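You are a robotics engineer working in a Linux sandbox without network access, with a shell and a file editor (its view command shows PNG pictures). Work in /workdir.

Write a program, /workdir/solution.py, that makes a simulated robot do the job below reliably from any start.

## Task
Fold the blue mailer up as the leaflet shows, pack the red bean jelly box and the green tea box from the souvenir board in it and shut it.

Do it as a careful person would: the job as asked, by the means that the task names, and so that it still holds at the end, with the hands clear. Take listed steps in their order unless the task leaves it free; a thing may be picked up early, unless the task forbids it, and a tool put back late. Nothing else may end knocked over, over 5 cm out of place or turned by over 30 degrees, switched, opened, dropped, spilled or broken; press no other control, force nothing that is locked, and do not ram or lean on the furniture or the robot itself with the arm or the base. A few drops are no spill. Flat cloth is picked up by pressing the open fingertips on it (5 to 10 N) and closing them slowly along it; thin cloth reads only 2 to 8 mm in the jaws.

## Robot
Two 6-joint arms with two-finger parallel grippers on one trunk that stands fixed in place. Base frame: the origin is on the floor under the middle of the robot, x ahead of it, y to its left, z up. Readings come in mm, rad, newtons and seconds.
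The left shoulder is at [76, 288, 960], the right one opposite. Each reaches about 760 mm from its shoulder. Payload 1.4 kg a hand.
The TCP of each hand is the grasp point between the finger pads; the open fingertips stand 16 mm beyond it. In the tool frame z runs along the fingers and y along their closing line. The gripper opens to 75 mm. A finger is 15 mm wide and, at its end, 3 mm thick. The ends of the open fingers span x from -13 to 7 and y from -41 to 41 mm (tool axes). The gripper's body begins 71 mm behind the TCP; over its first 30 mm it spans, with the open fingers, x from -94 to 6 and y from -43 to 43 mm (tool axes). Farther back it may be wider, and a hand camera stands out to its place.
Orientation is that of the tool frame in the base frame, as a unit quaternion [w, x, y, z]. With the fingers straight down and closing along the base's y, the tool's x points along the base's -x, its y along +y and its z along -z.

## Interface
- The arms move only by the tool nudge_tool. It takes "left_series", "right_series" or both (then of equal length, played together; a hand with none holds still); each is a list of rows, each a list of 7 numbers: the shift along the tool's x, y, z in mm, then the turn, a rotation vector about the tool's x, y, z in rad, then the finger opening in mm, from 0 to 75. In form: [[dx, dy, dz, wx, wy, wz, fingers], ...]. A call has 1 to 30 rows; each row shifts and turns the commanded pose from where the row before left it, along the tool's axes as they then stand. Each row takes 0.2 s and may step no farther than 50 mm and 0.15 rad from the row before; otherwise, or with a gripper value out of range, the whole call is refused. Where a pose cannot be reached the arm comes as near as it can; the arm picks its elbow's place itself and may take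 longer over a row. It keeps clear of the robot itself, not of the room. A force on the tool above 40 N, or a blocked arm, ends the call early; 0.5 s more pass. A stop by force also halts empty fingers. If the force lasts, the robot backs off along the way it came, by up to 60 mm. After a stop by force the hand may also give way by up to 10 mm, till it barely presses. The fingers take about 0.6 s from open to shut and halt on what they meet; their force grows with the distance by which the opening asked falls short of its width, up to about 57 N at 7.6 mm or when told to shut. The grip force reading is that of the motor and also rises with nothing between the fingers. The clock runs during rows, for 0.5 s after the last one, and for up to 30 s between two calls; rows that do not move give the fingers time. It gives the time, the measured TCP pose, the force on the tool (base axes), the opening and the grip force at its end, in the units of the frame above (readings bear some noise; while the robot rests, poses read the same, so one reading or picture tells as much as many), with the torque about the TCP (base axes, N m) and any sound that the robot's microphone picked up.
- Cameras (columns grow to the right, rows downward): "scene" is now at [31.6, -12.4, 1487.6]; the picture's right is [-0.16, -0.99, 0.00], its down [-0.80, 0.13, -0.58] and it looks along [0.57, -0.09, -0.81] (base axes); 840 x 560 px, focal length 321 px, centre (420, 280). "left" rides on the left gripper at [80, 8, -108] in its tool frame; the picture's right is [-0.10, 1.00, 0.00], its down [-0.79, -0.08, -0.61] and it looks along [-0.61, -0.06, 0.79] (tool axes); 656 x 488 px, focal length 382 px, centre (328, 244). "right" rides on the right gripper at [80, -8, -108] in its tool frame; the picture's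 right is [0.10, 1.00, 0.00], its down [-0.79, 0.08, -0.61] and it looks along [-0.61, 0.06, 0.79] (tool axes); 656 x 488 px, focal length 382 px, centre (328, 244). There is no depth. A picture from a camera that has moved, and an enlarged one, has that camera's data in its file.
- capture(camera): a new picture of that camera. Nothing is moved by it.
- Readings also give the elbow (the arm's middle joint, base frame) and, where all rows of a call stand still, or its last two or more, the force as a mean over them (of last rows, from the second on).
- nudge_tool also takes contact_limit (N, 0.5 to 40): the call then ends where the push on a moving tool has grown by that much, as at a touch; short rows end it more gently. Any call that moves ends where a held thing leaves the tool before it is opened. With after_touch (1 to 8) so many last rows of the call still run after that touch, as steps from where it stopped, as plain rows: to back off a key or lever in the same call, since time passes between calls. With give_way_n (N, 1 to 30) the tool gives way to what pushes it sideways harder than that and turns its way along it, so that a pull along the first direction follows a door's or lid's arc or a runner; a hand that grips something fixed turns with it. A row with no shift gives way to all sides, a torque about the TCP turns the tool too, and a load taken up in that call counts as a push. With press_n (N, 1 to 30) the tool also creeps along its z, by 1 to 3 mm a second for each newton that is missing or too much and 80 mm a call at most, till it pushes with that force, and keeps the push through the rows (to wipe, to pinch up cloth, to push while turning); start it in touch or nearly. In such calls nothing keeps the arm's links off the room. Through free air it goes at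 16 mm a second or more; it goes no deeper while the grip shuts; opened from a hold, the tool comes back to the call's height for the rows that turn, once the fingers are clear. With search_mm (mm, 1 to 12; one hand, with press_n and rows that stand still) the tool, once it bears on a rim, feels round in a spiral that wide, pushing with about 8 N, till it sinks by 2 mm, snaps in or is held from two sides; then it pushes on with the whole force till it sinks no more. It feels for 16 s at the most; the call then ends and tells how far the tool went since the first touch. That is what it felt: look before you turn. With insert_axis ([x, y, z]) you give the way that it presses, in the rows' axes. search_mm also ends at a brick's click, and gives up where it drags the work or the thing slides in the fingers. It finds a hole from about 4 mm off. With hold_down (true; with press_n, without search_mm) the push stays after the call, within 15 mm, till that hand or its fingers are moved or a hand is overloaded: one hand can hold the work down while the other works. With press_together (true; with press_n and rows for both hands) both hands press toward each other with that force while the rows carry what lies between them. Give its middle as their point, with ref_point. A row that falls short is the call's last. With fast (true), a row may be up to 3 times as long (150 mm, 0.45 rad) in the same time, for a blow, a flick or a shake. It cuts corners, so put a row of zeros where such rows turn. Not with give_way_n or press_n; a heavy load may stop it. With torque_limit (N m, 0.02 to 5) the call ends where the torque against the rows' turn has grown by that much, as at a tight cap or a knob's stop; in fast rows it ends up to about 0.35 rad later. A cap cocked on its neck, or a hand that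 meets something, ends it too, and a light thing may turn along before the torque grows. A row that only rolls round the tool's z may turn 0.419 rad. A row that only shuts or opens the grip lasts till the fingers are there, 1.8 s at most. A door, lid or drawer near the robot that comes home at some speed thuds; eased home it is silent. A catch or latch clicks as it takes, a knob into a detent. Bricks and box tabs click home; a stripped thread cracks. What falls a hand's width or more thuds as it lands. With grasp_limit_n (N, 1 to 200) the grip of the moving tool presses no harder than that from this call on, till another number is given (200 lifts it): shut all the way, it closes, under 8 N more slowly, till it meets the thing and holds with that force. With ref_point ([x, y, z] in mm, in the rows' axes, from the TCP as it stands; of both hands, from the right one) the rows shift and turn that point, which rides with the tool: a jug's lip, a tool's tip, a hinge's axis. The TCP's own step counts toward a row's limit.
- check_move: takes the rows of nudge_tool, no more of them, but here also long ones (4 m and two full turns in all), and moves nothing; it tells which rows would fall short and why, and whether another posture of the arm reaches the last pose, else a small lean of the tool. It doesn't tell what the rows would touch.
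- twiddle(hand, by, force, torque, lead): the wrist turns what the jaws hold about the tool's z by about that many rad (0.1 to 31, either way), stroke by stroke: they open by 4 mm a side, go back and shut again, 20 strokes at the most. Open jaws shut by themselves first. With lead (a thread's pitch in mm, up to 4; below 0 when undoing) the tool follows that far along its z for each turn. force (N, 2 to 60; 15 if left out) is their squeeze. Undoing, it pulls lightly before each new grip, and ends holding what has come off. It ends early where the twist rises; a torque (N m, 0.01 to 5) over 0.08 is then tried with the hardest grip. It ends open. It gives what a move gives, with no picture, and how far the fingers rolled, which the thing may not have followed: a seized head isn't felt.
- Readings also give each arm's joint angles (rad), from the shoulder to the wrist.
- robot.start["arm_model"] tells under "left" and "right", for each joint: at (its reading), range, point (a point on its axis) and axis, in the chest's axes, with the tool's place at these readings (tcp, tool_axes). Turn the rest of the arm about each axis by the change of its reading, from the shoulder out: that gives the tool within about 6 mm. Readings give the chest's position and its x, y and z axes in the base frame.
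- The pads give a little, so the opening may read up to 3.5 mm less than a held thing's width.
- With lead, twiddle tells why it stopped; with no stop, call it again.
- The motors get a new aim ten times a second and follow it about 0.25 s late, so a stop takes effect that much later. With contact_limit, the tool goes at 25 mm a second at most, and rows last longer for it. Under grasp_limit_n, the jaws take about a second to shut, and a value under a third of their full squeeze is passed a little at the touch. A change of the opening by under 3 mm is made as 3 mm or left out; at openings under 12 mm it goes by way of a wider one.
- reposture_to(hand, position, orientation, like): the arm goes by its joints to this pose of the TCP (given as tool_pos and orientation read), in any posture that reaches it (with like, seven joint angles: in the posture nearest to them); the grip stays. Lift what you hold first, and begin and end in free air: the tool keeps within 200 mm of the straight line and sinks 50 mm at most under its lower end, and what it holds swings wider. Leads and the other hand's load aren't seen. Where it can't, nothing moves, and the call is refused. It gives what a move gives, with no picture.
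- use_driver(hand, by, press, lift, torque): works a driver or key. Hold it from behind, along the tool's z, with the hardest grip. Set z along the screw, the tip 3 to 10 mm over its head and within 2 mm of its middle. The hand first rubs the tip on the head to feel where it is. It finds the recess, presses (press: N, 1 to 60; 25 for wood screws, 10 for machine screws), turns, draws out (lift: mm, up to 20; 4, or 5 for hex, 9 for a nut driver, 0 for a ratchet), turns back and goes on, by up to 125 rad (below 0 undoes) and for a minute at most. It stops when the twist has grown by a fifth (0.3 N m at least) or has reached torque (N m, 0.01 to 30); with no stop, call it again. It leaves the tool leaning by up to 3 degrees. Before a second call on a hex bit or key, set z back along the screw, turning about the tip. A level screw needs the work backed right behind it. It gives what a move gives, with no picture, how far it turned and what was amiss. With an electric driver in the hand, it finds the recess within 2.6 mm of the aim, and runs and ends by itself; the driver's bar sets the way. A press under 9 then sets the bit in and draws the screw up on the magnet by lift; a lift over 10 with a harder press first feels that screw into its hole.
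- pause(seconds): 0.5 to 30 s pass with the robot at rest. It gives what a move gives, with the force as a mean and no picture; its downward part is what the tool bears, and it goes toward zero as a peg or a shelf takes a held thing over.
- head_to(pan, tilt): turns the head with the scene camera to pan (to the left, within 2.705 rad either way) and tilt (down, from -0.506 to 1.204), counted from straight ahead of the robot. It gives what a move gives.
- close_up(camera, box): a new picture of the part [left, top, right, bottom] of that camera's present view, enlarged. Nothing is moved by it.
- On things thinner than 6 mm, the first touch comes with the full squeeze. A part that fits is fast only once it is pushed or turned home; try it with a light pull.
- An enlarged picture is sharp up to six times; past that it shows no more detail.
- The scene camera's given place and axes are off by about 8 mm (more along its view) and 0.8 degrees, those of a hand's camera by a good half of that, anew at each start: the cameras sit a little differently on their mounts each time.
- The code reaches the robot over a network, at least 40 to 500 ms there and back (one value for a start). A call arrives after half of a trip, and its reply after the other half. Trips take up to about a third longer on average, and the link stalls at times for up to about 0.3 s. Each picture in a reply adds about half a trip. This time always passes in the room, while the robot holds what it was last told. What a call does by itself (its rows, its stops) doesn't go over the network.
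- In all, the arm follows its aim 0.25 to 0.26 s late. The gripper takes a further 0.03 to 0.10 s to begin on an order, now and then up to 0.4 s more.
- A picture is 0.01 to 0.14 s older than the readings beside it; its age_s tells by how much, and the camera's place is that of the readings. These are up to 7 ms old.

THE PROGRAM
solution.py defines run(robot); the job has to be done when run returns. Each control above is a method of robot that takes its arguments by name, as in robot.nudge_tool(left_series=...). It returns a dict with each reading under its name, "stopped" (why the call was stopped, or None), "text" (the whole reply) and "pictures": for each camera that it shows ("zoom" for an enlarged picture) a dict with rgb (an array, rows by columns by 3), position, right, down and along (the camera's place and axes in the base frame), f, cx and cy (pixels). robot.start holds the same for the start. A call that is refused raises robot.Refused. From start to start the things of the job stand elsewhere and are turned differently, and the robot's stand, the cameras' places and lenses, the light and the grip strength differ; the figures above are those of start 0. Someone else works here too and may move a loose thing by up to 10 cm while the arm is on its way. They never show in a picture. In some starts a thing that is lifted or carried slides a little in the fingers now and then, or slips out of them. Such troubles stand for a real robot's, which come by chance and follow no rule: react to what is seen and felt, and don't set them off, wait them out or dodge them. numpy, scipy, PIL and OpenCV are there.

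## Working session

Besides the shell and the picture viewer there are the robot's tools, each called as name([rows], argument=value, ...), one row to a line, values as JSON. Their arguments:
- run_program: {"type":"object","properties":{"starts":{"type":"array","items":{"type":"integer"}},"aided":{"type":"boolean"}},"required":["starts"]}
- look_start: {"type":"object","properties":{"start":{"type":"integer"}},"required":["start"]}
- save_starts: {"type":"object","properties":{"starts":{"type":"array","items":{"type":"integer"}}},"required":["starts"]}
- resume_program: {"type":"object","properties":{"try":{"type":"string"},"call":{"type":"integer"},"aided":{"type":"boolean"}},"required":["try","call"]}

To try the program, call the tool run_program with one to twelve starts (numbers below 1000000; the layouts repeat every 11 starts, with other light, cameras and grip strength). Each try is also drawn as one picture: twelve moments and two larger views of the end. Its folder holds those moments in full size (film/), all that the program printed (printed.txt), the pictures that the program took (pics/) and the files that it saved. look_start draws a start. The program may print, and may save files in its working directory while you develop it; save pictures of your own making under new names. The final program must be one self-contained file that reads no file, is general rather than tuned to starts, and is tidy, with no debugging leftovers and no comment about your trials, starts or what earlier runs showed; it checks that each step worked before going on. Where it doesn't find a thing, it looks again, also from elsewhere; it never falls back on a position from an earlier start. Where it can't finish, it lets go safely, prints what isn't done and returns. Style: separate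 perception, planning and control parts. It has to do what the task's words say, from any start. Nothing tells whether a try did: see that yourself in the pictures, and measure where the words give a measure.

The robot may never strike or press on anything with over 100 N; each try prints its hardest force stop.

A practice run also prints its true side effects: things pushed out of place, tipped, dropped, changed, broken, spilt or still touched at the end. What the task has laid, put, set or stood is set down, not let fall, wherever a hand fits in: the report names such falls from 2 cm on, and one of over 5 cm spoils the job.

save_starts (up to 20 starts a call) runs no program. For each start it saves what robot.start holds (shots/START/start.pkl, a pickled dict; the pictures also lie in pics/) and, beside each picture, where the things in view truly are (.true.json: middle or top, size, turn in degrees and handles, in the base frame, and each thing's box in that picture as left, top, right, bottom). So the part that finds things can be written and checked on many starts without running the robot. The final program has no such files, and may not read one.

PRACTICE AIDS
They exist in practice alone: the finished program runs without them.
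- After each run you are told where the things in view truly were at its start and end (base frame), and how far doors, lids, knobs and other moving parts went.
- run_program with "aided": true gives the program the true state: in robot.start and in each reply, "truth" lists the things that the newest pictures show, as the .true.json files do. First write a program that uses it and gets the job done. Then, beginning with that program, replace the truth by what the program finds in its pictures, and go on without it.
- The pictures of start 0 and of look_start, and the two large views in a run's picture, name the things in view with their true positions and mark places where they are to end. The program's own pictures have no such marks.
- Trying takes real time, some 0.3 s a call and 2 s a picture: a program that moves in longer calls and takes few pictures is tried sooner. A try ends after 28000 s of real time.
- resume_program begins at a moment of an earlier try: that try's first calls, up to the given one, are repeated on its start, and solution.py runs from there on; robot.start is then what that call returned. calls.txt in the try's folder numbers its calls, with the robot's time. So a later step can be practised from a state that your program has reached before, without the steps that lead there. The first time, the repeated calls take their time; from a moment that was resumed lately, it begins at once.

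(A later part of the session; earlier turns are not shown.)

View /workdir/tmp/m.png

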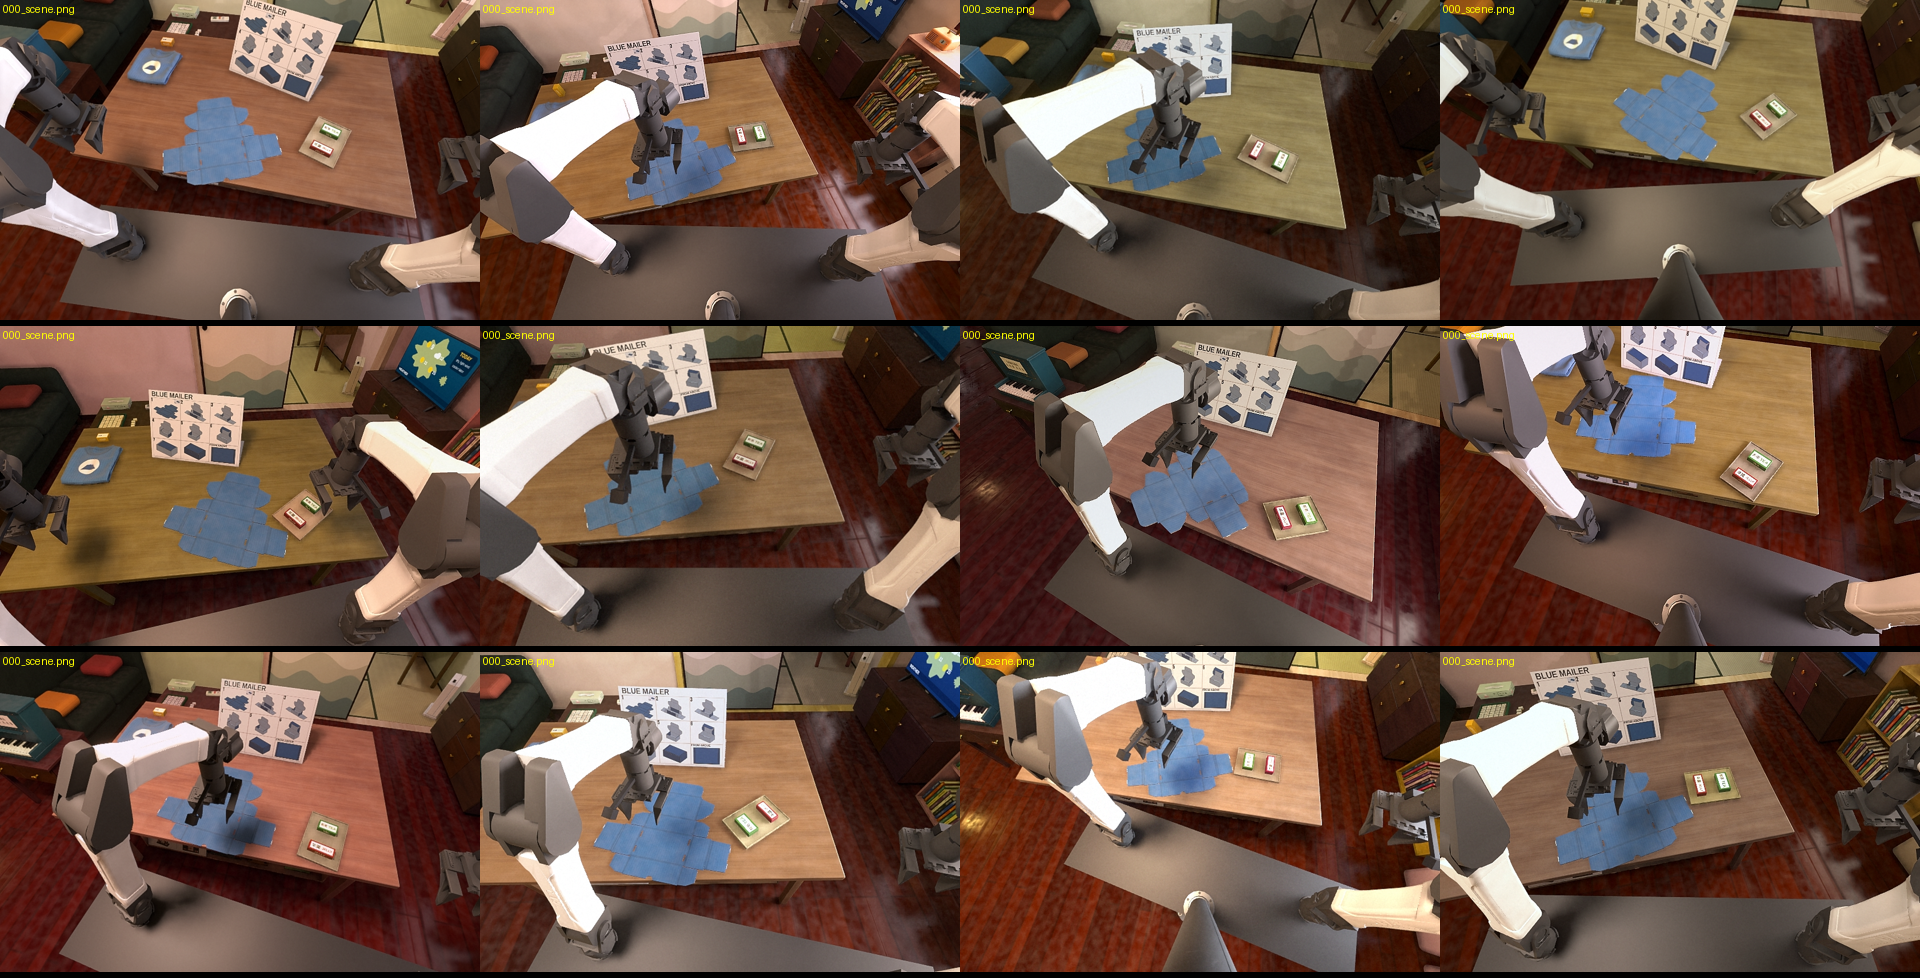

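```bash
cd /workdir && wc src/*.py dev/*.py | grep -v ' dev/e' | tail -40 && cat src/10_geometry.py src/20_mailer.py src/30_arm.py
```

```text
    84    277   2226 src/10_geometry.py
   136    890   6615 src/20_mailer.py
   162   1151   8467 src/30_arm.py
   136    825   6371 src/40_vision.py
   253   1657  13560 src/45_planning.py
   162    862   7945 src/50_control.py
    44    187   1984 src/60_hands.py
    58    339   3131 src/65_eyes.py
   539   3680  30278 src/70_job.py
    42    119   2874 dev/cal1.py
    23     93   1499 dev/cal2.py
    32    131   2477 dev/cal3.py
    69    298   4470 dev/calx.py
    31    136   1968 dev/dbg.py
    19     74    994 dev/fr1.py
    83    261   5209 dev/geo.py
   351   2329  19594 dev/job_ctx5.py
   328   2252  18450 dev/job_ctx7a.py
   338   2339  19211 dev/job_ctx7b.py
   336   2245  18973 dev/job_ctx7c.py
   379   2606  21467 dev/job_ctx8a.py
   470   3255  26457 dev/job_ctx9a.py
   539   3680  30278 dev/job_ctx9b.py
    12     39    657 dev/kp.py
    10     35    800 dev/lg.py
   126    482   7555 dev/lib0.py
    29    186   1588 dev/lift_pinch.py
    39    164   2459 dev/mock.py
    11     41    643 dev/mont.py
    46    187   3300 dev/off.py
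    14     37    418 dev/ops.py
     8     25    299 dev/sub.py
     9     17    244 dev/tail.py
    21     70   1509 dev/tip1.py
    12     45    781 dev/top.py
    16     48    947 dev/util.py
  5573  32673 311328 total
import math
import re
from collections import namedtuple
from functools import lru_cache

import cv2
import numpy as np
from scipy.spatial import cKDTree
from scipy.spatial.transform import Rotation

# ---------------------------------------------------------------------------
# Geometry (millimetres; angles in degrees unless they are joint angles)
# ---------------------------------------------------------------------------
X, Y, Z = np.eye(3)
HANDS = ("left", "right")


class Trouble(Exception):
    """A step cannot be done."""


def unit(v):
    v = np.asarray(v, float)
    return v / math.sqrt(v @ v)


def cross(a, b):
    return np.array([a[1] * b[2] - a[2] * b[1], a[2] * b[0] - a[0] * b[2], a[0] * b[1] - a[1] * b[0]])


def from_rotvec(v):
    return cv2.Rodrigues(np.asarray(v, float))[0]


def to_rotvec(R):
    return Rotation.from_matrix(R).as_rotvec()


def turn(axis, degrees):
    return from_rotvec(unit(axis) * math.radians(degrees))


def axes_from(z, x=None, y=None):
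    """Axes with the given z whose x (or y) is nearest to the given direction."""
    z = unit(z)
    if x is None:
        x = cross(y, z)
    x = unit(x - z * np.dot(x, z))
    return np.column_stack([x, cross(z, x), z])


class Frame:
    """A rigid placement: origin p and axes R."""

    def __init__(self, p=(0, 0, 0), R=np.eye(3)):
        self.p, self.R = np.asarray(p, float), R

    def __call__(self, points):
        return np.asarray(points, float) @ self.R.T + self.p

    def __matmul__(self, other):
        return Frame(self(other.p), self.R @ other.R)

    def local(self, points):
        return (np.asarray(points, float) - self.p) @ self.R

    def inverse(self):
        return Frame(-self.p @ self.R, self.R.T)

    def shifted(self, by):
        return Frame(self.p + by, self.R)

    def turned(self, R, about):
        return Frame(about + R @ (self.p - about), R @ self.R)

    def towards(self, other, share):
        return Frame(self.p + (other.p - self.p) * share, self.R @ from_rotvec(to_rotvec(self.R.T @ other.R) * share))


def placed(point, R, at):
    """The frame with axes R whose own point `at` lies on `point`."""
    return Frame(np.asarray(point, float) - R @ np.asarray(at, float), R)


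# ---------------------------------------------------------------------------
# The mailer's cut. Its frame: origin on the table under the middle of the
# floor panel, y towards the lid. Side +1 is the right one (x > 0).
# ---------------------------------------------------------------------------
CARD = 3.0
SPRING = 13.0
SIDES = (1, -1)
SUFFIX = {1: "R", -1: "L"}
Panel = namedtuple("Panel", "parent hinge outward outline")
Card = namedtuple("Card", "points sheets")          # the mailer as an obstacle: points on it, and its panels' frames


def _cut():
    def mirrored(points):
        return [(-x, y) for x, y in points][::-1]

    corner = [(56 + 22 * math.cos(a), 269 + 22 * math.sin(a)) for a in np.linspace(0, math.pi / 2, 5)]
    notch = [(-11 * math.cos(a), -122 + 11 * math.sin(a)) for a in np.linspace(0, math.pi, 7)]
    ear = [(90.5, 60), (139, 60), (142.7, 64), (142.7, 104), (118, 118), (90.5, 120)]
    wing = [(83, 125), (93, 127), (103, 131.5), (113, 139.5), (124, 151.5), (138.4, 171), (138.4, 206), (83, 225.5)]
    cut = {
        "floor": Panel(None, (0, 0), (0, 1), [(-93.4, -56.5), (93.4, -56.5), (93.4, 56.5), (-93.4, 56.5)]),
        "front": Panel("floor", (0, -56.5), (0, -1), [(-90.5, -122), *notch, (90.5, -122), (90.5, -56.5), (-90.5, -56.5)]),
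        "back": Panel("floor", (0, 56.5), (0, 1), [(-90.5, 56.5), (90.5, 56.5), (90.5, 122), (-90.5, 122)]),
        "lid": Panel("back", (0, 121.5), (0, 1), [(-83, 122), (83, 122), (83, 232.3), (-83, 232.3)]),
        "tuck": Panel("lid", (0, 231), (0, 1), [(-78, 232.3), (78, 232.3), *corner, *mirrored(corner)]),
    }
    for side in SIDES:
        s = SUFFIX[side]
        for name, parent, (x, y), outline in (
                ("fear", "front", (89.7, -84), [(x, -y) for x, y in ear][::-1]),
                ("bear", "back", (89.7, 84), ear),
                ("outer", "floor", (93.4, 0), [(93.4, -58), (159, -58), (159, 58), (93.4, 58)]),
                ("top", "outer" + s, (158.2, 0), [(159, -54.2), (164.9, -54), (164.9, 54), (159, 54.2)]),
                ("inner", "top" + s, (164.9, 0), [(164.9, -54), (228.5, -51.2), (228.5, 51.2), (164.9, 54)]),
                ("wing", "lid", (82, 188), wing)):
            cut[name + s] = Panel(parent, (side * x, y), (side, 0), outline if side > 0 else mirrored(outline))
    return cut


PANELS = _cut()
NAMES = list(PANELS)
LENGTH = {name: max(np.subtract(panel.outline, panel.hinge) @ panel.outward) for name, panel in PANELS.items()}
SLOTS = [[(side * 86.4 + dx, y + dy) for dx, dy in ((-2.3, -12), (-2.3, 12), (2.3, 12), (2.3, -12))]
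         for side in SIDES for y in (30, -30)]


def inside(outline, points):
    a = np.asarray(outline, float)[:, None]
    b = np.roll(a, -1, 0)
    x, y = points[None, :, 0], points[None, :, 1]
    crossing = (b[..., 0] - a[..., 0]) * (y - a[..., 1]) / (b[..., 1] - a[..., 1] + 1e-12) + a[..., 0]
    return (((a[..., 1] > y) != (b[..., 1] > y)) & (x < crossing)).sum(0) % 2 == 1


def _edge_samples(step=5.0):
    """Rows of: panel, x, y, outward normal x, y, whether another panel joins there."""
    rows = []
    for k, (name, panel) in enumerate(PANELS.items()):
        for ring in [panel.outline] + (SLOTS if name == "floor" else []):
            for a, b in zip(np.array(ring), np.roll(ring, -1, 0)):
                count = max(1, round(np.linalg.norm(b - a) / step))
                normal = unit([b[1] - a[1], a[0] - b[0]])
                points = a + np.outer((np.arange(count) + 0.5) / count, b - a)
                joined = np.any([inside(p.outline, points + 0.8 * normal) for p in PANELS.values()], 0)
                rows += [(k, *p, *normal, j and ring is panel.outline) for p, j in zip(points, joined)]
    return np.array(rows)


EDGES = _edge_samples()


def _surface_samples(step=14.0):
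    samples = {}
    for k, (name, panel) in enumerate(PANELS.items()):
        low, high = np.min(panel.outline, 0), np.max(panel.outline, 0)
        grid = np.mgrid[low[0] + step:high[0] - 5:step, low[1] + step:high[1] - 5:step].reshape(2, -1).T
        points = np.vstack([grid[inside(panel.outline, grid)], EDGES[EDGES[:, 0] == k, 1:3][::2]])
        samples[name] = np.c_[points, np.zeros(len(points))]
    return samples


SURFACES = _surface_samples()


def rest_angle(top):
    """Where a crease comes to rest after it has been bent this far."""
    return 0.6 * (top - 13)


def strength(name):
    """The moment (N mm) under which a crease gives way; it has bent by SPRING degrees by then."""
    return 1.1 * np.ptp(np.array(PANELS[name].outline) @ np.abs(PANELS[name].outward[::-1]))


class Mailer:
    """The mailer as it stands: its frame and the angle of each crease (0 is flat)."""

    def __init__(self, frame, angles=None):
        self.frame = frame
        self.angles = {name: 0.0 for name in NAMES[1:]} | (angles or {})
        self.panels = {"floor": frame @ Frame([0, 0, CARD / 2])}      # a panel's own z is 0 inside the card
        for name in NAMES[1:]:
            parent, hinge, outward, _ = PANELS[name]
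            R = turn([outward[1], -outward[0], 0], self.angles[name])
            self.panels[name] = self.panels[parent] @ Frame().turned(R, np.array([*hinge, 0]))

    def bent(self, angles):
        return Mailer(self.frame, self.angles | angles)

    def loaded(self, name, point, force):
        """The shape while a force on a panel strains the free creases that carry it."""
        angles = {}
        while (name := PANELS[name].parent) != "floor":
            crease = self.crease(name)
            if name == "lid" or self.angles["outerL"] < 80 and self.angles["outerR"] < 80:
                angles[name] = self.angles[name] + SPRING * cross(point - crease.p, force) @ crease.R[:, 0] / strength(name)
        return self.bent(angles)

    def moved(self, frame):
        return Mailer(frame, self.angles)

    def card(self, without=()):
        sheets = {name: frame for name, frame in self.panels.items() if name not in without}
        return Card(np.vstack([frame(SURFACES[name]) for name, frame in sheets.items()]), sheets)

    def crease(self, name):
        """A crease's frame: its panel turns about x, and lies along y while it is flat."""
        parent, hinge, outward, _ = PANELS[name]
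        return self.panels[parent] @ Frame([*hinge, 0], axes_from(Z, y=np.array([*outward, 0.0])))

    def around(self, name, along, radius, angle, under=0.0):
        """The point at a radius and angle from a crease, `along` it, and `under` a panel standing at that angle."""
        return self.crease(name)(np.multiply.outer(along, X) + turn(X, angle) @ [0, radius, -under])


# ---------------------------------------------------------------------------
# Arm model
# ---------------------------------------------------------------------------
class Arm:
    """Kinematics of one arm, as read and as it truly stands.

    Joints: azimuth, shoulder, elbow, wrist pitch, wrist yaw, roll (rad).
    """

    LINKS = (20.0, 264.0, 252.3, 73.9)
    FOREARM_BEND = -0.2401
    WRIST_TO_TCP = np.array([44.1, 0, 166.3])
    LOW = np.array([-2.5, -1.53, 0.27, -1.53, -1.53, -2.05])
    HIGH = np.array([2.5, 2.05, 3.05, 1.53, 1.53, 2.05])
    STIFFNESS = np.array([80, 80, 80, 30, 15, 15.0])               # N m / rad
    FRICTION = np.radians([0.22, 0.72, 0.6, 0.42, 0.44, 0.4])      # how far a joint trails its command
    BACKLASH = np.radians([0.14, 0.02, 0.01, 0.02, 0.02, 0.08])
    FLEX = np.radians([0, 0.06, 0.05, 0.45, 0.7, 0])               # per N m of weight
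    # Spread of the errors: joint zeros, foot shift, foot tilt, camera shift, camera turn.
    ERROR_SPREAD = np.r_[np.radians([1, 1.5, 1.5, 3, 2, 2]), 8, 5, 5, np.radians([0.6, 0.8]),
                         5, 4, 6, np.radians([0.4, 0.4, 0.3])]
    # Balls that cover the links, as blends of shoulder, elbow, knuckle, wrist and wrist motor.
    BALLS = np.maximum(0, 1 - np.abs(np.r_[0.3, 0.55, 0.8, np.linspace(1, 2, 6), 2.5, 3, 3.5, 4][:, None] - np.arange(5)))
    UPPER_ARM = slice(0, 4)
    LOWER_ARM = slice(5, None)
    BALL_RADIUS = 35.0

    def __init__(self, hand):
        self.hand = hand
        self.side = 1 if hand == "left" else -1
        self.foot = np.array([60.0, 300 * self.side, 960])
        self.set_errors(np.zeros(len(self.ERROR_SPREAD)))

    def set_errors(self, errors):
        self.errors = errors
        self.misplaced = Frame().turned(from_rotvec([errors[9], errors[10], 0]), self.foot).shifted(errors[6:9])

    def joints(self, reply):
        j, s = reply[self.hand + "_joint angles"], self.side
        return np.array([-s * j[0], j[1], j[3], j[4], s * (j[5] - math.pi / 2), -s * j[6]])

    def chain(self, q):
        """The tool's frame, and a point on each joint's axis with that axis."""
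        out = np.array([math.cos(q[0]), math.sin(q[0]), 0])
        across = np.array([-out[1], out[0], 0])

        def way(angle):
            return math.cos(angle) * Z + math.sin(angle) * out

        pitch = q[1] + q[2] + q[3]
        shoulder = self.foot + self.LINKS[0] * out
        elbow = shoulder + self.LINKS[1] * way(q[1])
        knuckle = elbow + self.LINKS[2] * way(q[1] + q[2] + self.FOREARM_BEND)
        wrist = knuckle + self.LINKS[3] * way(pitch)
        normal = way(pitch - math.pi / 2)
        z = way(pitch) * math.cos(q[4]) + across * math.sin(q[4])
        x = -normal * math.cos(q[5]) - cross(z, normal) * math.sin(q[5])
        R = np.column_stack([x, cross(z, x), z])
        return (Frame(wrist + R @ self.WRIST_TO_TCP, R), np.array([self.foot, shoulder, elbow, knuckle, wrist, wrist]),
                np.array([Z, across, across, across, normal, z]))

    def read_pose(self, q):
        return self.chain(q)[0]

    def postures(self, p, R):
        """For true tool poses: joint readings, their margin to the limits (below 0: out of reach), the balls."""
        l0, l1, l2, l3 = self.LINKS
        R = self.misplaced.R.T @ R
        w = self.misplaced.local(p) - R @ self.WRIST_TO_TCP - self.foot
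        azimuth = np.arctan2(w[:, 1], w[:, 0])
        out = np.c_[np.cos(azimuth), np.sin(azimuth), np.zeros(len(w))]
        x, y, z = R.transpose(2, 0, 1)
        yaw = np.arcsin(np.clip(z[:, 1] * out[:, 0] - z[:, 0] * out[:, 1], -1, 1))
        pitch = (np.arctan2((z * out).sum(1), z[:, 2]) + 0.5) % (2 * math.pi) - 0.5
        r, h = np.hypot(w[:, 0], w[:, 1]) - l0 - l3 * np.sin(pitch), w[:, 2] - l3 * np.cos(pitch)
        span = np.hypot(r, h)
        bend = np.arccos(np.clip((span * span - l1 * l1 - l2 * l2) / (2 * l1 * l2), -1, 1))
        shoulder = np.arctan2(r, h) - np.arctan2(l2 * np.sin(bend), l1 + l2 * np.cos(bend))
        elbow = bend - self.FOREARM_BEND

        def upright(ahead, up):
            return out * ahead[:, None] + Z * up[:, None]

        normal = upright(-np.cos(pitch), np.sin(pitch))
        roll = np.arctan2((normal * y).sum(1), -(normal * x).sum(1))
        q = np.c_[azimuth, shoulder, elbow, pitch - shoulder - elbow, yaw, roll] - self.errors[:6]
        margin = np.minimum(np.minimum(q - self.LOW, self.HIGH - q).min(1), (l1 + l2 - 2 - span) / 60)
        corners = [l0 * out, upright(l0 + l1 * np.sin(shoulder), l1 * np.cos(shoulder)), upright(l0 + r, h), w, w + 66 * normal]
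        return q, margin, self.misplaced(self.foot + self.BALLS @ np.stack(corners, 1))

    def weight_torques(self, q):
        tool, points, axes = self.chain(q)
        masses = ((1, 1.2, (points[1] + points[2]) / 2), (2, 1.0, (points[2] + points[3]) / 2),
                  (3, 0.45, (points[3] + points[4]) / 2), (4, 0.4, points[4]), (5, 0.7, points[4] + 70 * tool.R[:, 2]))
        torques = np.zeros(6)
        for last, kg, centre in masses:
            lever = centre - points
            torques[:last + 1] += (9.81e-3 * kg * (lever[:, 0] * axes[:, 1] - lever[:, 1] * axes[:, 0]))[:last + 1]
        return torques

    def push_torques(self, q, force, at):
        """Joint torques (N m) with which the tool's point `at` exerts this force."""
        tool, points, axes = self.chain(q)
        return np.cross(axes, tool(at) - points) @ force / 1000

    def give(self, q, heading):
        """How far the links stand from the motors' readings; heading is each joint's last way of moving."""
        return self.FLEX * self.weight_torques(q) - self.BACKLASH * heading

    def true_pose(self, q, give=0):
        return self.misplaced @ self.read_pose(q + self.errors[:6] + give)

    def true_camera(self, q, give, mount):
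        e = self.errors
        return self.true_pose(q, give) @ Frame(mount.p + e[11:14], from_rotvec(e[14:17]) @ mount.R)

    def solve(self, pose):
        """Joint readings at which the tool truly stands at a pose, and their margin to the limits."""
        q, margin = (part[0] for part in self.postures(pose.p[None], pose.R[None])[:2])
        return q - self.FLEX * self.weight_torques(q), margin

    def led_pose(self, pose, force, at):
        """Where the command stands while the tool, at this pose, exerts a force."""
        q = self.solve(pose)[0]
        return self.true_pose(q + self.push_torques(q, force, at) / self.STIFFNESS)


# The gripper in the tool's frame. Sections of a finger: distance from its tip, least x, thickness.
TIP = np.array([0, 0, 16.0])
BALL = np.array([0, 0, 12.0])        # middle of the shut fingertips, which poke like a ball of about 4 mm radius
FINGER = np.array([(0, -6, 2.5), (30, -33, 7.5), (58, -58, 20), (74, -94, 29), (87, -94, 29)])
FINGER_EDGE = 6.5
FINGER_LINES = np.array([(x, side, z) for side in SIDES for x, z in ((3, 13), (3, -60), (-3, 13), (-66, -58))], float)
BLOCKS = np.array([[(-94, -47, -100), (7, 47, -71)], [(-74, -30, -195), (-14, 30, -100)],
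                   [(-14, -12, -135), (70, 12, -105)], [(66, -22, -140), (100, 22, -102)]], float)


def hand_hulls(opening):
    """Corners of the gripper's convex pieces."""
    fingers = [np.array([(x, side * (opening / 2 + y), TIP[2] - back) for back, least, thick in pair
                         for y in (0, thick) for x in (least, FINGER_EDGE)])
               for side in SIDES for pair in zip(FINGER, FINGER[1:])]
    return fingers + [np.array([(x, y, z) for z in block[:, 2] for y in block[:, 1] for x in block[:, 0]])
                      for block in BLOCKS]


def hand_distance(points, opening):
    """About how far points (in the tool's frame) lie outside the gripper."""
    def outside(*excess):
        return np.sqrt(sum(np.maximum(e, 0) ** 2 for e in excess)) + np.minimum(np.maximum.reduce(excess), 0)

    x, y, z = points[..., 0], np.abs(points[..., 1]), points[..., 2]
    back, across = TIP[2] - z, y - opening / 2
    least, thick = (np.interp(back, FINGER[:, 0], FINGER[:, k]) for k in (1, 2))
    distance = outside(np.maximum(x - FINGER_EDGE, 0.74 * (least - x)), np.maximum(-across, across - thick),
                       np.maximum(-back, back - FINGER[-1, 0]))
    for low, high in BLOCKS:
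        distance = np.minimum(distance, outside(np.maximum(low[0] - x, x - high[0]), y - high[1],
                                                np.maximum(low[2] - z, z - high[2])))
    return distance
```

```bash
cd /workdir && cat src/45_planning.py src/50_control.py src/60_hands.py
```

```text
# ---------------------------------------------------------------------------
# Planning: poses and ways that the arms reach without touching what they should not
# ---------------------------------------------------------------------------
RANDOM = np.random.default_rng(0)
NO_PUSH = np.zeros(3)
NOTHING = np.zeros((0, 4))
BENCH_FRONT, BENCH_TOP = 165.0, 925.0           # the robot's own stand
FIELD_LOW, FIELD_HIGH, FIELD_STEP = np.array([-150, 0, -250]), np.array([155, 120, 70]), 2.5

# Where the tool should truly be, its opening, and the force that its point `at` should exert (None: as before).
Aim = namedtuple("Aim", "pose grip push at", defaults=(None, None, None, None))
# The tool's point `at` is to be on `point`, with one of the given axes; card: the mailer's points at that moment.
Stop = namedtuple("Stop", "point axes card grip push at", defaults=(0, NO_PUSH, TIP))
Route = namedtuple("Route", "cost hand aims hold", defaults=((),))       # hold: aims of the other hand


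def _all_axes():
    axes = []
    for tilt in range(0, 91, 10):
        count = max(1, round(30 * math.sin(math.radians(tilt))))
        for azimuth in np.arange(count) * 360 / count:
            lean = turn(turn(Z, azimuth) @ X, tilt) @ axes_from(-Z, x=X)
            axes += [lean @ turn(Z, roll) for roll in range(0, 360, 20)]
    return np.array(axes)


ANY_AXES = _all_axes()


@lru_cache(maxsize=None)
def hand_field(opening):
    grid = np.stack(np.meshgrid(*(np.arange(a, b + 1, FIELD_STEP, dtype=np.float32) for a, b in zip(FIELD_LOW, FIELD_HIGH)),
                                indexing="ij"), -1)
    return hand_distance(grid, opening).astype(np.float32)


@lru_cache(maxsize=None)
def hand_skin(opening):
    shares = np.array([[1, 0], [0.5, 0.5], [0, 1]])
    return thinned(np.vstack([np.kron(np.kron(shares, shares), shares) @ hull for hull in hand_hulls(opening)]), 12)


def thinned(points, step):
    return points[np.unique(np.floor(points / step), axis=0, return_index=True)[1]]


def swept(stops):
    """The card at all these stops at once."""
    return Card(thinned(np.vstack([stop.card.points for stop in stops]), 8), stops[0].card.sheets)


def balls(centres, radius):
    return np.c_[centres, np.full(len(centres), radius)]


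def arm_solid(arm, aims):
    """Balls (x, y, z, radius) that stand for an arm, and for its command, at all these aims."""
    parts = [NOTHING]
    for aim in aims:
        for pose in [aim.pose] + ([arm.led_pose(aim.pose, aim.push, aim.at)] if np.any(aim.push) else []):
            parts += [balls(pose(hand_skin(round(aim.grip))), 0),
                      balls(arm.postures(pose.p[None], pose.R[None])[2][0], arm.BALL_RADIUS)]
    return thinned(np.vstack(parts), 14)


def hand_gaps(p, R, opening, points):
    """For each tool pose and point: its distance from the gripper, and how far it is behind the fingertips."""
    local = points.astype(np.float32) @ R.astype(np.float32) - (p[:, None] @ R).astype(np.float32)
    local[..., 1] = np.abs(local[..., 1])
    field = hand_field(5 * round(opening / 5))
    cell = [np.clip((local[..., k] - float(FIELD_LOW[k])) / FIELD_STEP + 0.5, 0, field.shape[k] - 1).astype(np.int32)
            for k in range(3)]
    return field[tuple(cell)], float(TIP[2]) - local[..., 2]


class Room:
    """The table top and what stands on it beside the mailer."""

    def __init__(self, table):
        self.table = table
        self.things = NOTHING

    def strain(self, arm, p, R, opening, card, solid, berth=0.0, leeway=7):
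        """Joint angles for tool poses, and a cost for nearing limits and obstacles (infinite where it won't do).

        The fingertips may touch the card and the table unless a berth is asked for.
        """
        q, margin, links = arm.postures(p, R)
        cost = np.where(margin > 0.06, (np.maximum(0, 0.25 - margin) / 0.1) ** 2, np.inf)
        cost += np.maximum(0, -arm.side * q[:, 0] - 0.7) ** 2

        def charge(shortfall):
            live = np.isfinite(cost)
            if live.any():
                short = np.maximum(shortfall(p[live], R[live], links[live]).reshape(live.sum(), -1).max(1), 0)
                cost[live] += np.where(short < leeway, (short / 2) ** 2, np.inf)

        def wanted(back):
            return np.maximum(np.clip(0.16 * (back - 25), -4, 10), berth or -4)

        def table(p, R, links):
            corners = np.vstack(hand_hulls(opening))
            x, z = (p[:, k:k + 1] + R[:, k] @ corners.T for k in (0, 2))
            lower = links[:, arm.LOWER_ARM] - arm.BALL_RADIUS
            return np.c_[self.table + wanted(TIP[2] - corners[:, 2]) - z, np.minimum(BENCH_FRONT - x, BENCH_TOP - z),
                         self.table + 10 - lower[..., 2], np.minimum(BENCH_FRONT - lower[..., 0], BENCH_TOP - lower[..., 2]) + 18]

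        def own_arm(p, R, links):
            return 55 - hand_distance((links[:, arm.UPPER_ARM] - p[:, None]) @ R, opening)

        def links_near(points, radius):
            tree = cKDTree(points)
            reach = arm.BALL_RADIUS + radius + 12
            return lambda p, R, links: reach - tree.query(links, distance_upper_bound=reach)[0]

        def near(points):
            return points[np.linalg.norm(points[:, :3] - p.mean(0), axis=1) < 270 + np.ptp(p, axis=0).max()]

        def hand_card(p, R, links):
            gap, back = hand_gaps(p, R, opening, near(card.points))
            return wanted(back) - gap

        def pierced(p, R, links):
            ends = p[:, None] + (FINGER_LINES + np.sign(FINGER_LINES) * Y * opening / 2) @ R.transpose(0, 2, 1)
            through = np.zeros(len(p), bool)
            for name, frame in card.sheets.items():
                a, b = frame.local(ends).reshape(len(p), -1, 2, 3).transpose(2, 0, 1, 3)
                pose, line = np.nonzero(a[..., 2] * b[..., 2] < 0)
                a, b = a[pose, line], b[pose, line]
                through[pose[inside(PANELS[name].outline, a + (b - a) * a[:, 2:] / (a - b)[:, 2:])]] = True
            return through * 10.0

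        def hand_solid(p, R, links):
            return 14 + near(solid)[:, 3] - hand_gaps(p, R, opening, near(solid)[:, :3])[0]

        solid = np.vstack([solid, self.things])
        checks = [table, own_arm, pierced, links_near(card.points, 0)] + [links_near(solid[solid[:, 3] == r, :3], r) for r in set(solid[:, 3])]
        for check in checks + [hand_card] * bool(len(near(card.points))) + [hand_solid] * bool(len(near(solid))):
            charge(check)
        return q, cost

    def route(self, arm, stops, solid=NOTHING):
        """Chooses the tool's axes at each stop so that the arm is strained and turned least."""
        layers = []
        for stop in stops:
            p = stop.point - (stop.axes @ stop.at[..., None])[..., 0]
            q, cost = self.strain(arm, p, stop.axes, stop.grip, stop.card, solid)
            live = np.flatnonzero(np.isfinite(cost))
            q, cost, axes, before = q[live], cost[live], stop.axes[live], None
            if layers and len(live):
                q0, cost0, axes0 = layers[-1][:3]
                swing = np.degrees(np.arccos(np.clip((axes.reshape(-1, 9) @ axes0.reshape(-1, 9).T - 1) / 2, -1, 1)))
                total = cost0 + np.where((swing < 36) & (np.abs(q[:, 5:] - q0[:, 5]) < 1), (swing / 25) ** 2, np.inf)
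                cost, before = cost + total.min(1), total.argmin(1)
            if not np.isfinite(cost).any():
                return Route(math.inf, arm.hand, [None] * len(layers))
            layers.append((q, cost, axes, p[live], np.broadcast_to(stop.at, p.shape)[live], before))
        aims, k = [], np.argmin(cost)
        for stop, (_, _, axes, p, at, before) in zip(stops[::-1], layers[::-1]):
            aims.insert(0, Aim(Frame(p[k], axes[k]), stop.grip, stop.push, at[k]))
            k = None if before is None else before[k]
        return Route(float(cost.min()), arm.hand, aims)

    def held_route(self, arm, stops, cost, solid=NOTHING):
        """Like route, for a hand that keeps one of several holds throughout; each hold has a cost of its own."""
        cost, places = np.array(cost, float), []
        for k, stop in enumerate(stops):
            places.append(stop.point - (stop.axes @ stop.at[..., None])[..., 0])
            cost[arm.postures(places[k], stop.axes)[1] <= 0.06] = np.inf
            if not np.isfinite(cost).any():
                return Route(math.inf, arm.hand, [None] * k)
        for k, (stop, p) in enumerate(zip(stops, places)):
            live = np.isfinite(cost)
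            cost[live] += self.strain(arm, p[live], stop.axes[live], stop.grip, stop.card, solid)[1]
            if not np.isfinite(cost).any():
                return Route(math.inf, arm.hand, [None] * (100 + k))
        k = np.argmin(cost)
        return Route(float(cost[k]), arm.hand, [Aim(Frame(p[k], stop.axes[k]), stop.grip, stop.push, stop.at[k])
                                                for stop, p in zip(stops, places)])

    def press(self, arm, point, force, card, solid):
        """The route on which the shut fingertips press down on a point, as hard as the arm's command may lead."""
        p = point - ANY_AXES @ BALL
        q, cost = self.strain(arm, p, ANY_AXES, 0, card, solid)
        tries = [(k, share) for k in np.argsort(cost + ANY_AXES[:, 2, 2])[:40] for share in (1, 0.8, 0.6) if np.isfinite(cost[k])]
        if not tries:
            return Route(math.inf, arm.hand, [])
        aims = [Aim(Frame(p[k], ANY_AXES[k]), 0, -Z * force * share, BALL) for k, share in tries]
        led = [arm.led_pose(aim.pose, aim.push, BALL) for aim in aims]
        cost = np.array([cost[k] + 15 * (1 - share) + 0.3 * ANY_AXES[k, 2, 2] for k, share in tries])
        cost += Room(0).strain(arm, np.array([a.p for a in led]), np.array([a.R for a in led]), 0, Card(card.points[:0], {}), solid)[1] / 4
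        return Route(float(cost.min()), arm.hand, [aims[np.argmin(cost)]])

    def standoff(self, arm, pose, opening, card, solid):
        """A pose in free air from which a straight move leads to this one."""
        back = -pose.R[:, 2]
        ways = [unit(a * back + b * Z + side) for a, b in ((1, 0), (1, 1), (0, 1), (0.2, 0.2))
                for side in [NO_PUSH] + [turn(Z, k * 45) @ X * 0.6 for k in range(8)]]
        shifts = np.array([way * length for length in (30, 50, 75, 12) for way in ways] + [NO_PUSH])
        R = np.repeat(pose.R[None], len(shifts), 0)
        cost = np.arange(len(shifts)) / 50
        for share, berth in zip(np.arange(1, 9) / 8, (0, 2, 4, 6, 7, 8, 8, 16)):
            cost += np.minimum(self.strain(arm, pose.p + shifts * share, R, opening, card, solid, berth, 50)[1], 1000)
        return pose.shifted(shifts[np.argmin(cost)])

    def way(self, arm, start, end, opening, card, solid):
        """Poses between which the joints can go straight from one pose to another through free air."""
        ends = [arm.postures(pose.p[None], pose.R[None])[0][0] for pose in (start, end)]
        scale = np.array([450, 450, 400, 250, 180, 120])
        cramped = np.minimum(self.strain(arm, np.array([start.p, end.p]), np.array([start.R, end.R]), opening, card, solid, 12, 30)[1], 60)

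        def length(a, b):
            return np.linalg.norm((a - b) * scale, axis=-1)

        def free_share(a, b, berth):
            qs = np.linspace(a, b, 3 + int(length(a, b) / 16))[1:-1]
            poses = [arm.true_pose(q) for q in qs]
            p, R = np.array([pose.p for pose in poses]), np.array([pose.R for pose in poses])
            from_ends = np.array([length(qs, q) for q in ends])
            midway = from_ends.min(0) > 70
            allowed = 10 + cramped @ np.clip(1.5 - from_ends / 80, 0, 1)
            blocked = np.zeros(len(qs), bool)
            for part, wanted in ((midway, berth), (~midway, 12)):
                if part.any():
                    blocked[part] = self.strain(arm, p[part], R[part], opening, card, solid, wanted, 30)[1] > allowed[part]
            return np.argmax(blocked) / (len(qs) + 1) if blocked.any() else 1

        trees = [[[q]] for q in ends]          # two trees of branches grow towards each other
        for k in range(700):
            berth = 28 if k < 120 else 14
            mine, theirs = trees[k % 2], trees[1 - k % 2]
            branch = mine[0]
            if k:
                pose = arm.true_pose(mine[RANDOM.integers(len(mine))][-1] if k > 30 else branch[0])
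                pose = pose.shifted(Z * RANDOM.uniform(0, 130) - pose.R[:, 2] * RANDOM.uniform(0, 90))
                q = arm.postures(pose.p[None], pose.R[None])[0][0] + RANDOM.normal(0, min(15 + k, 110), 6) / scale
                q = np.clip(q + (theirs[0][0] - q) * RANDOM.uniform() ** 2, arm.LOW + 0.2, arm.HIGH - 0.2)
                branch = min(mine, key=lambda branch: length(branch[-1], q))
                share = free_share(branch[-1], q, berth) - 0.15
                if share * length(branch[-1], q) < 20:
                    continue
                branch = branch + [branch[-1] + (q - branch[-1]) * share]
                mine.append(branch)
            other = min(theirs, key=lambda other: length(other[-1], branch[-1]))
            if free_share(branch[-1], other[-1], berth) == 1:
                way = (branch + other[::-1])[::1 if k % 2 == 0 else -1]
                for i in range(len(way) - 2, 0, -1):
                    if free_share(way[i - 1], way[i + 1], berth) == 1:
                        del way[i]
                return [arm.true_pose(q) for q in way[1:-1]] + [end]
        raise Trouble("the %s arm has no free way" % arm.hand)


# ---------------------------------------------------------------------------
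# Control
# ---------------------------------------------------------------------------
class Drive:
    """Turns aims of one hand into rows, leading each soft joint by its friction and by the wanted push."""

    def __init__(self, arm, reply):
        self.arm = arm
        self.grip = float(np.clip(reply[arm.hand + "_grip_width"], 0, 75))
        self.anchor(reply)

    def anchor(self, reply):
        self.q = self.arm.joints(reply)
        self.command = self.q.copy()
        self.heading = np.zeros(6)
        self.trim = np.zeros(6)
        self.push, self.at = NO_PUSH, TIP

    @property
    def pose(self):
        return self.arm.true_pose(self.q, self.arm.give(self.q, 0))

    def lead(self, q, grip, push, at):
        """The joint command under which the arm comes to q and exerts the push."""
        arm = self.arm
        self.heading = np.clip(self.heading + (q - self.q) / 0.002, -1, 1)
        self.q, self.grip, self.push, self.at = q, grip, push, at
        return q + (arm.FRICTION + arm.BACKLASH) * self.heading + self.trim + arm.push_torques(q, push, at) / arm.STIFFNESS

    def rows_needed(self, command):
        step = self.arm.read_pose(self.command).inverse() @ self.arm.read_pose(command)
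        return max(1, math.ceil(np.linalg.norm(step.p) / 46), math.ceil(np.linalg.norm(to_rotvec(step.R)) / 0.14))

    def rows_to(self, command, count):
        poses = [self.arm.read_pose(q) for q in np.linspace(self.command, command, count + 1)]
        self.command = command
        steps = [a.inverse() @ b for a, b in zip(poses, poses[1:])]
        return [[*step.p, *to_rotvec(step.R), self.grip] for step in steps]


class Body:
    """Moves the arms to true poses and keeps the latest readings."""

    def __init__(self, robot):
        self.robot = robot
        self.reply = robot.start
        self.clicked = False
        self.arms = {hand: Arm(hand) for hand in HANDS}
        self.drives = {hand: Drive(self.arms[hand], robot.start) for hand in HANDS}

    def note(self, reply):
        if "left_joint angles" in reply:
            self.reply = reply
        if "click" in reply.get("heard", ""):
            self.clicked = True
        return reply

    def joints(self, hand):
        return self.arms[hand].joints(self.reply)

    def give(self, hand):
        q = self.joints(hand)
        return self.arms[hand].give(q, np.tanh((self.drives[hand].command - q) / 0.003))

    def pose(self, hand):
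        return self.arms[hand].true_pose(self.joints(hand), self.give(hand))

    def opening(self, hand):
        return self.reply[hand + "_grip_width"]

    def _solve(self, hand, pose):
        q, margin = self.arms[hand].solve(pose)
        if margin < 0.01:
            raise Trouble("a pose is out of the %s arm's reach" % hand)
        return q

    def _track(self, aims, step, by_joints):
        """Per hand, the joint angles, opening and push of each row; the hands pass their aims together."""
        state = {hand: Aim(d.pose, d.grip, d.push, d.at) for hand, d in self.drives.items() if hand in aims}
        track = {hand: [] for hand in aims}
        for k in range(max(map(len, aims.values()))):
            legs = {}
            for hand, old in state.items():
                new = aims[hand][min(k, len(aims[hand]) - 1)]
                state[hand] = Aim(*(a if b is None else b for a, b in zip(old, new)))
                legs[hand] = (old, state[hand])
            ends = {hand: [self.arms[hand].solve(a.pose)[0], self._solve(hand, b.pose)] for hand, (a, b) in legs.items()}
            count = 1
            for hand, (a, b) in legs.items():
                length = max(np.linalg.norm(b.pose.p - a.pose.p), 300 * np.linalg.norm(to_rotvec(a.pose.R.T @ b.pose.R)))
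                if by_joints:
                    way = [self.arms[hand].read_pose(q) for q in np.linspace(*ends[hand], 9)]
                    length = 8 * max(max(np.linalg.norm(u.p - v.p), 300 * np.linalg.norm(to_rotvec(u.R.T @ v.R)))
                                     for u, v in zip(way, way[1:]))
                count = max(count, math.ceil(length / step), math.ceil(np.linalg.norm(np.subtract(b.push, a.push)) / 4))
            for share in np.arange(1, count + 1) / count:
                for hand, (a, b) in legs.items():
                    q0, q1 = ends[hand]
                    q = q0 + (q1 - q0) * share if by_joints else self._solve(hand, a.pose.towards(b.pose, share))
                    track[hand].append((q, b.grip, a.push + np.subtract(b.push, a.push) * share, b.at))
        return track

    def _play(self, track, **options):
        """Sends the track in calls. A call that ends because the card left the jaws goes on from there."""
        done, total = 0, max(map(len, track.values()))
        while done < total:
            rows, origins = {hand: [] for hand in track}, []
            while done < total and len(origins) < 26:
                commands = {hand: self.drives[hand].lead(*track[hand][done]) for hand in track}
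                count = max(self.drives[hand].rows_needed(command) for hand, command in commands.items())
                for hand, command in commands.items():
                    rows[hand] += self.drives[hand].rows_to(command, count)
                origins += [done] * count
                done += 1
            reply = self.note(self.robot.nudge_tool(**{hand + "_series": rows[hand] for hand in rows}, **options))
            why = reply["stopped"] or "".join(str(reply[key]) for key in reply if "out of reach" in key)
            if why:
                for hand, drive in self.drives.items():
                    if hand not in track and drive.push.any():
                        track[hand] = [(drive.q, drive.grip, drive.push, drive.at)] * total
                    drive.anchor(reply)
                row = re.search(r"row (\d+)", why)
                if "left the tool" not in why or not row:
                    raise Trouble("a move ended early: " + why)
                done = origins[min(int(row[1]), len(origins)) - 1]

    def move(self, aims, step=25, wait=0, by_joints=False, **options):
        """Takes each hand through its list of aims, at most `step` mm a row, then rests for `wait` rows."""
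        track = self._track(aims, step, by_joints)
        self._play({hand: rows + rows[-1:] * wait for hand, rows in track.items()}, **options)

    def pause(self, seconds):
        self.note(self.robot.pause(seconds=seconds))

    def miss(self, hand):
        """How far the fingertips are from their aim."""
        return self.pose(hand)(TIP) - self.drives[hand].pose(TIP)

    def settle(self, hand, within=1.5, rounds=4):
        """In free air or against a light load, takes out what the joints still lack."""
        drive = self.drives[hand]
        for _ in range(rounds):
            if np.linalg.norm(self.miss(hand)) < within:
                break
            lack = drive.q + drive.arm.give(drive.q, 0) - self.joints(hand) - self.give(hand)
            drive.heading = np.clip(drive.heading + np.clip(lack / 0.004, -0.7, 0.7), -1, 1)
            drive.trim = np.clip(drive.trim + 0.7 * lack, -0.04, 0.04)
            self._play({hand: [(drive.q, drive.grip, drive.push, drive.at)]})

    def follow(self, hand, aims, step=10, within=3):
        """Goes from aim to aim against a light load, and makes sure of each."""
        for aim in aims:
            self.move({hand: [aim]}, step=step)
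            self.settle(hand, within, 2)
            if np.linalg.norm(self.miss(hand)) > within + 12:
                raise Trouble("the %s hand is held up" % hand)

    def relax(self, hand):
        """The hand stays where it is, and stops pushing."""
        drive = self.drives[hand]
        drive.q, drive.heading, drive.trim = self.joints(hand), np.zeros(6), np.zeros(6)
        self._play({hand: [(drive.q, drive.grip, NO_PUSH, drive.at)]})


OTHER = dict(zip(HANDS, HANDS[::-1]))


class Hands:
    """Takes the hands to and from their work round what is in the way."""

    def __init__(self, body, room):
        self.body, self.room = body, room

    def solid(self, hand):
        """The other arm as it stands."""
        drive = self.body.drives[OTHER[hand]]
        return arm_solid(drive.arm, [Aim(drive.pose, drive.grip, drive.push, drive.at)])

    def travel(self, hand, pose, grip, mailer):
        drive = self.body.drives[hand]
        drive.trim = np.zeros(6)
        way = self.room.way(drive.arm, drive.pose, pose, min(grip, drive.grip), mailer.card(), self.solid(hand))
        first = drive.arm.true_pose((drive.q + drive.arm.solve(way[0])[0]) / 2, drive.arm.give(drive.q, 0))
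        self.body.move({hand: [Aim(first, None, NO_PUSH)] + [Aim(pose, grip) for pose in way]}, step=35, by_joints=True)

    def standoff(self, hand, pose, grip, mailer):
        return self.room.standoff(self.body.arms[hand], pose, grip, mailer.card(), self.solid(hand))

    def reach(self, hand, aim, mailer, exactly=False):
        """Comes to an aim; the last bit is straight and slow."""
        off = self.standoff(hand, aim.pose, aim.grip, mailer)
        self.travel(hand, off, aim.grip, mailer)
        if exactly:
            self.body.move({hand: [Aim(aim.pose.towards(off, 0.25))]}, step=12)
            self.body.settle(hand)
        self.body.move({hand: [aim._replace(push=NO_PUSH), aim]}, step=4 if exactly else 10)

    def leave(self, hand, mailer):
        drive = self.body.drives[hand]
        self.body.move({hand: [Aim(None, None, NO_PUSH), Aim(self.standoff(hand, drive.pose, drive.grip, mailer))]}, step=12)

    def park(self, hand, mailer):
        arm = self.body.arms[hand]
        pose = arm.true_pose(np.array([0.7 * arm.side, 0.1, 1.7, 1.2, 0, 0]))
        if np.linalg.norm(self.body.drives[hand].pose.p - pose.p) > 10:
            self.travel(hand, pose, self.body.drives[hand].grip, mailer)
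```

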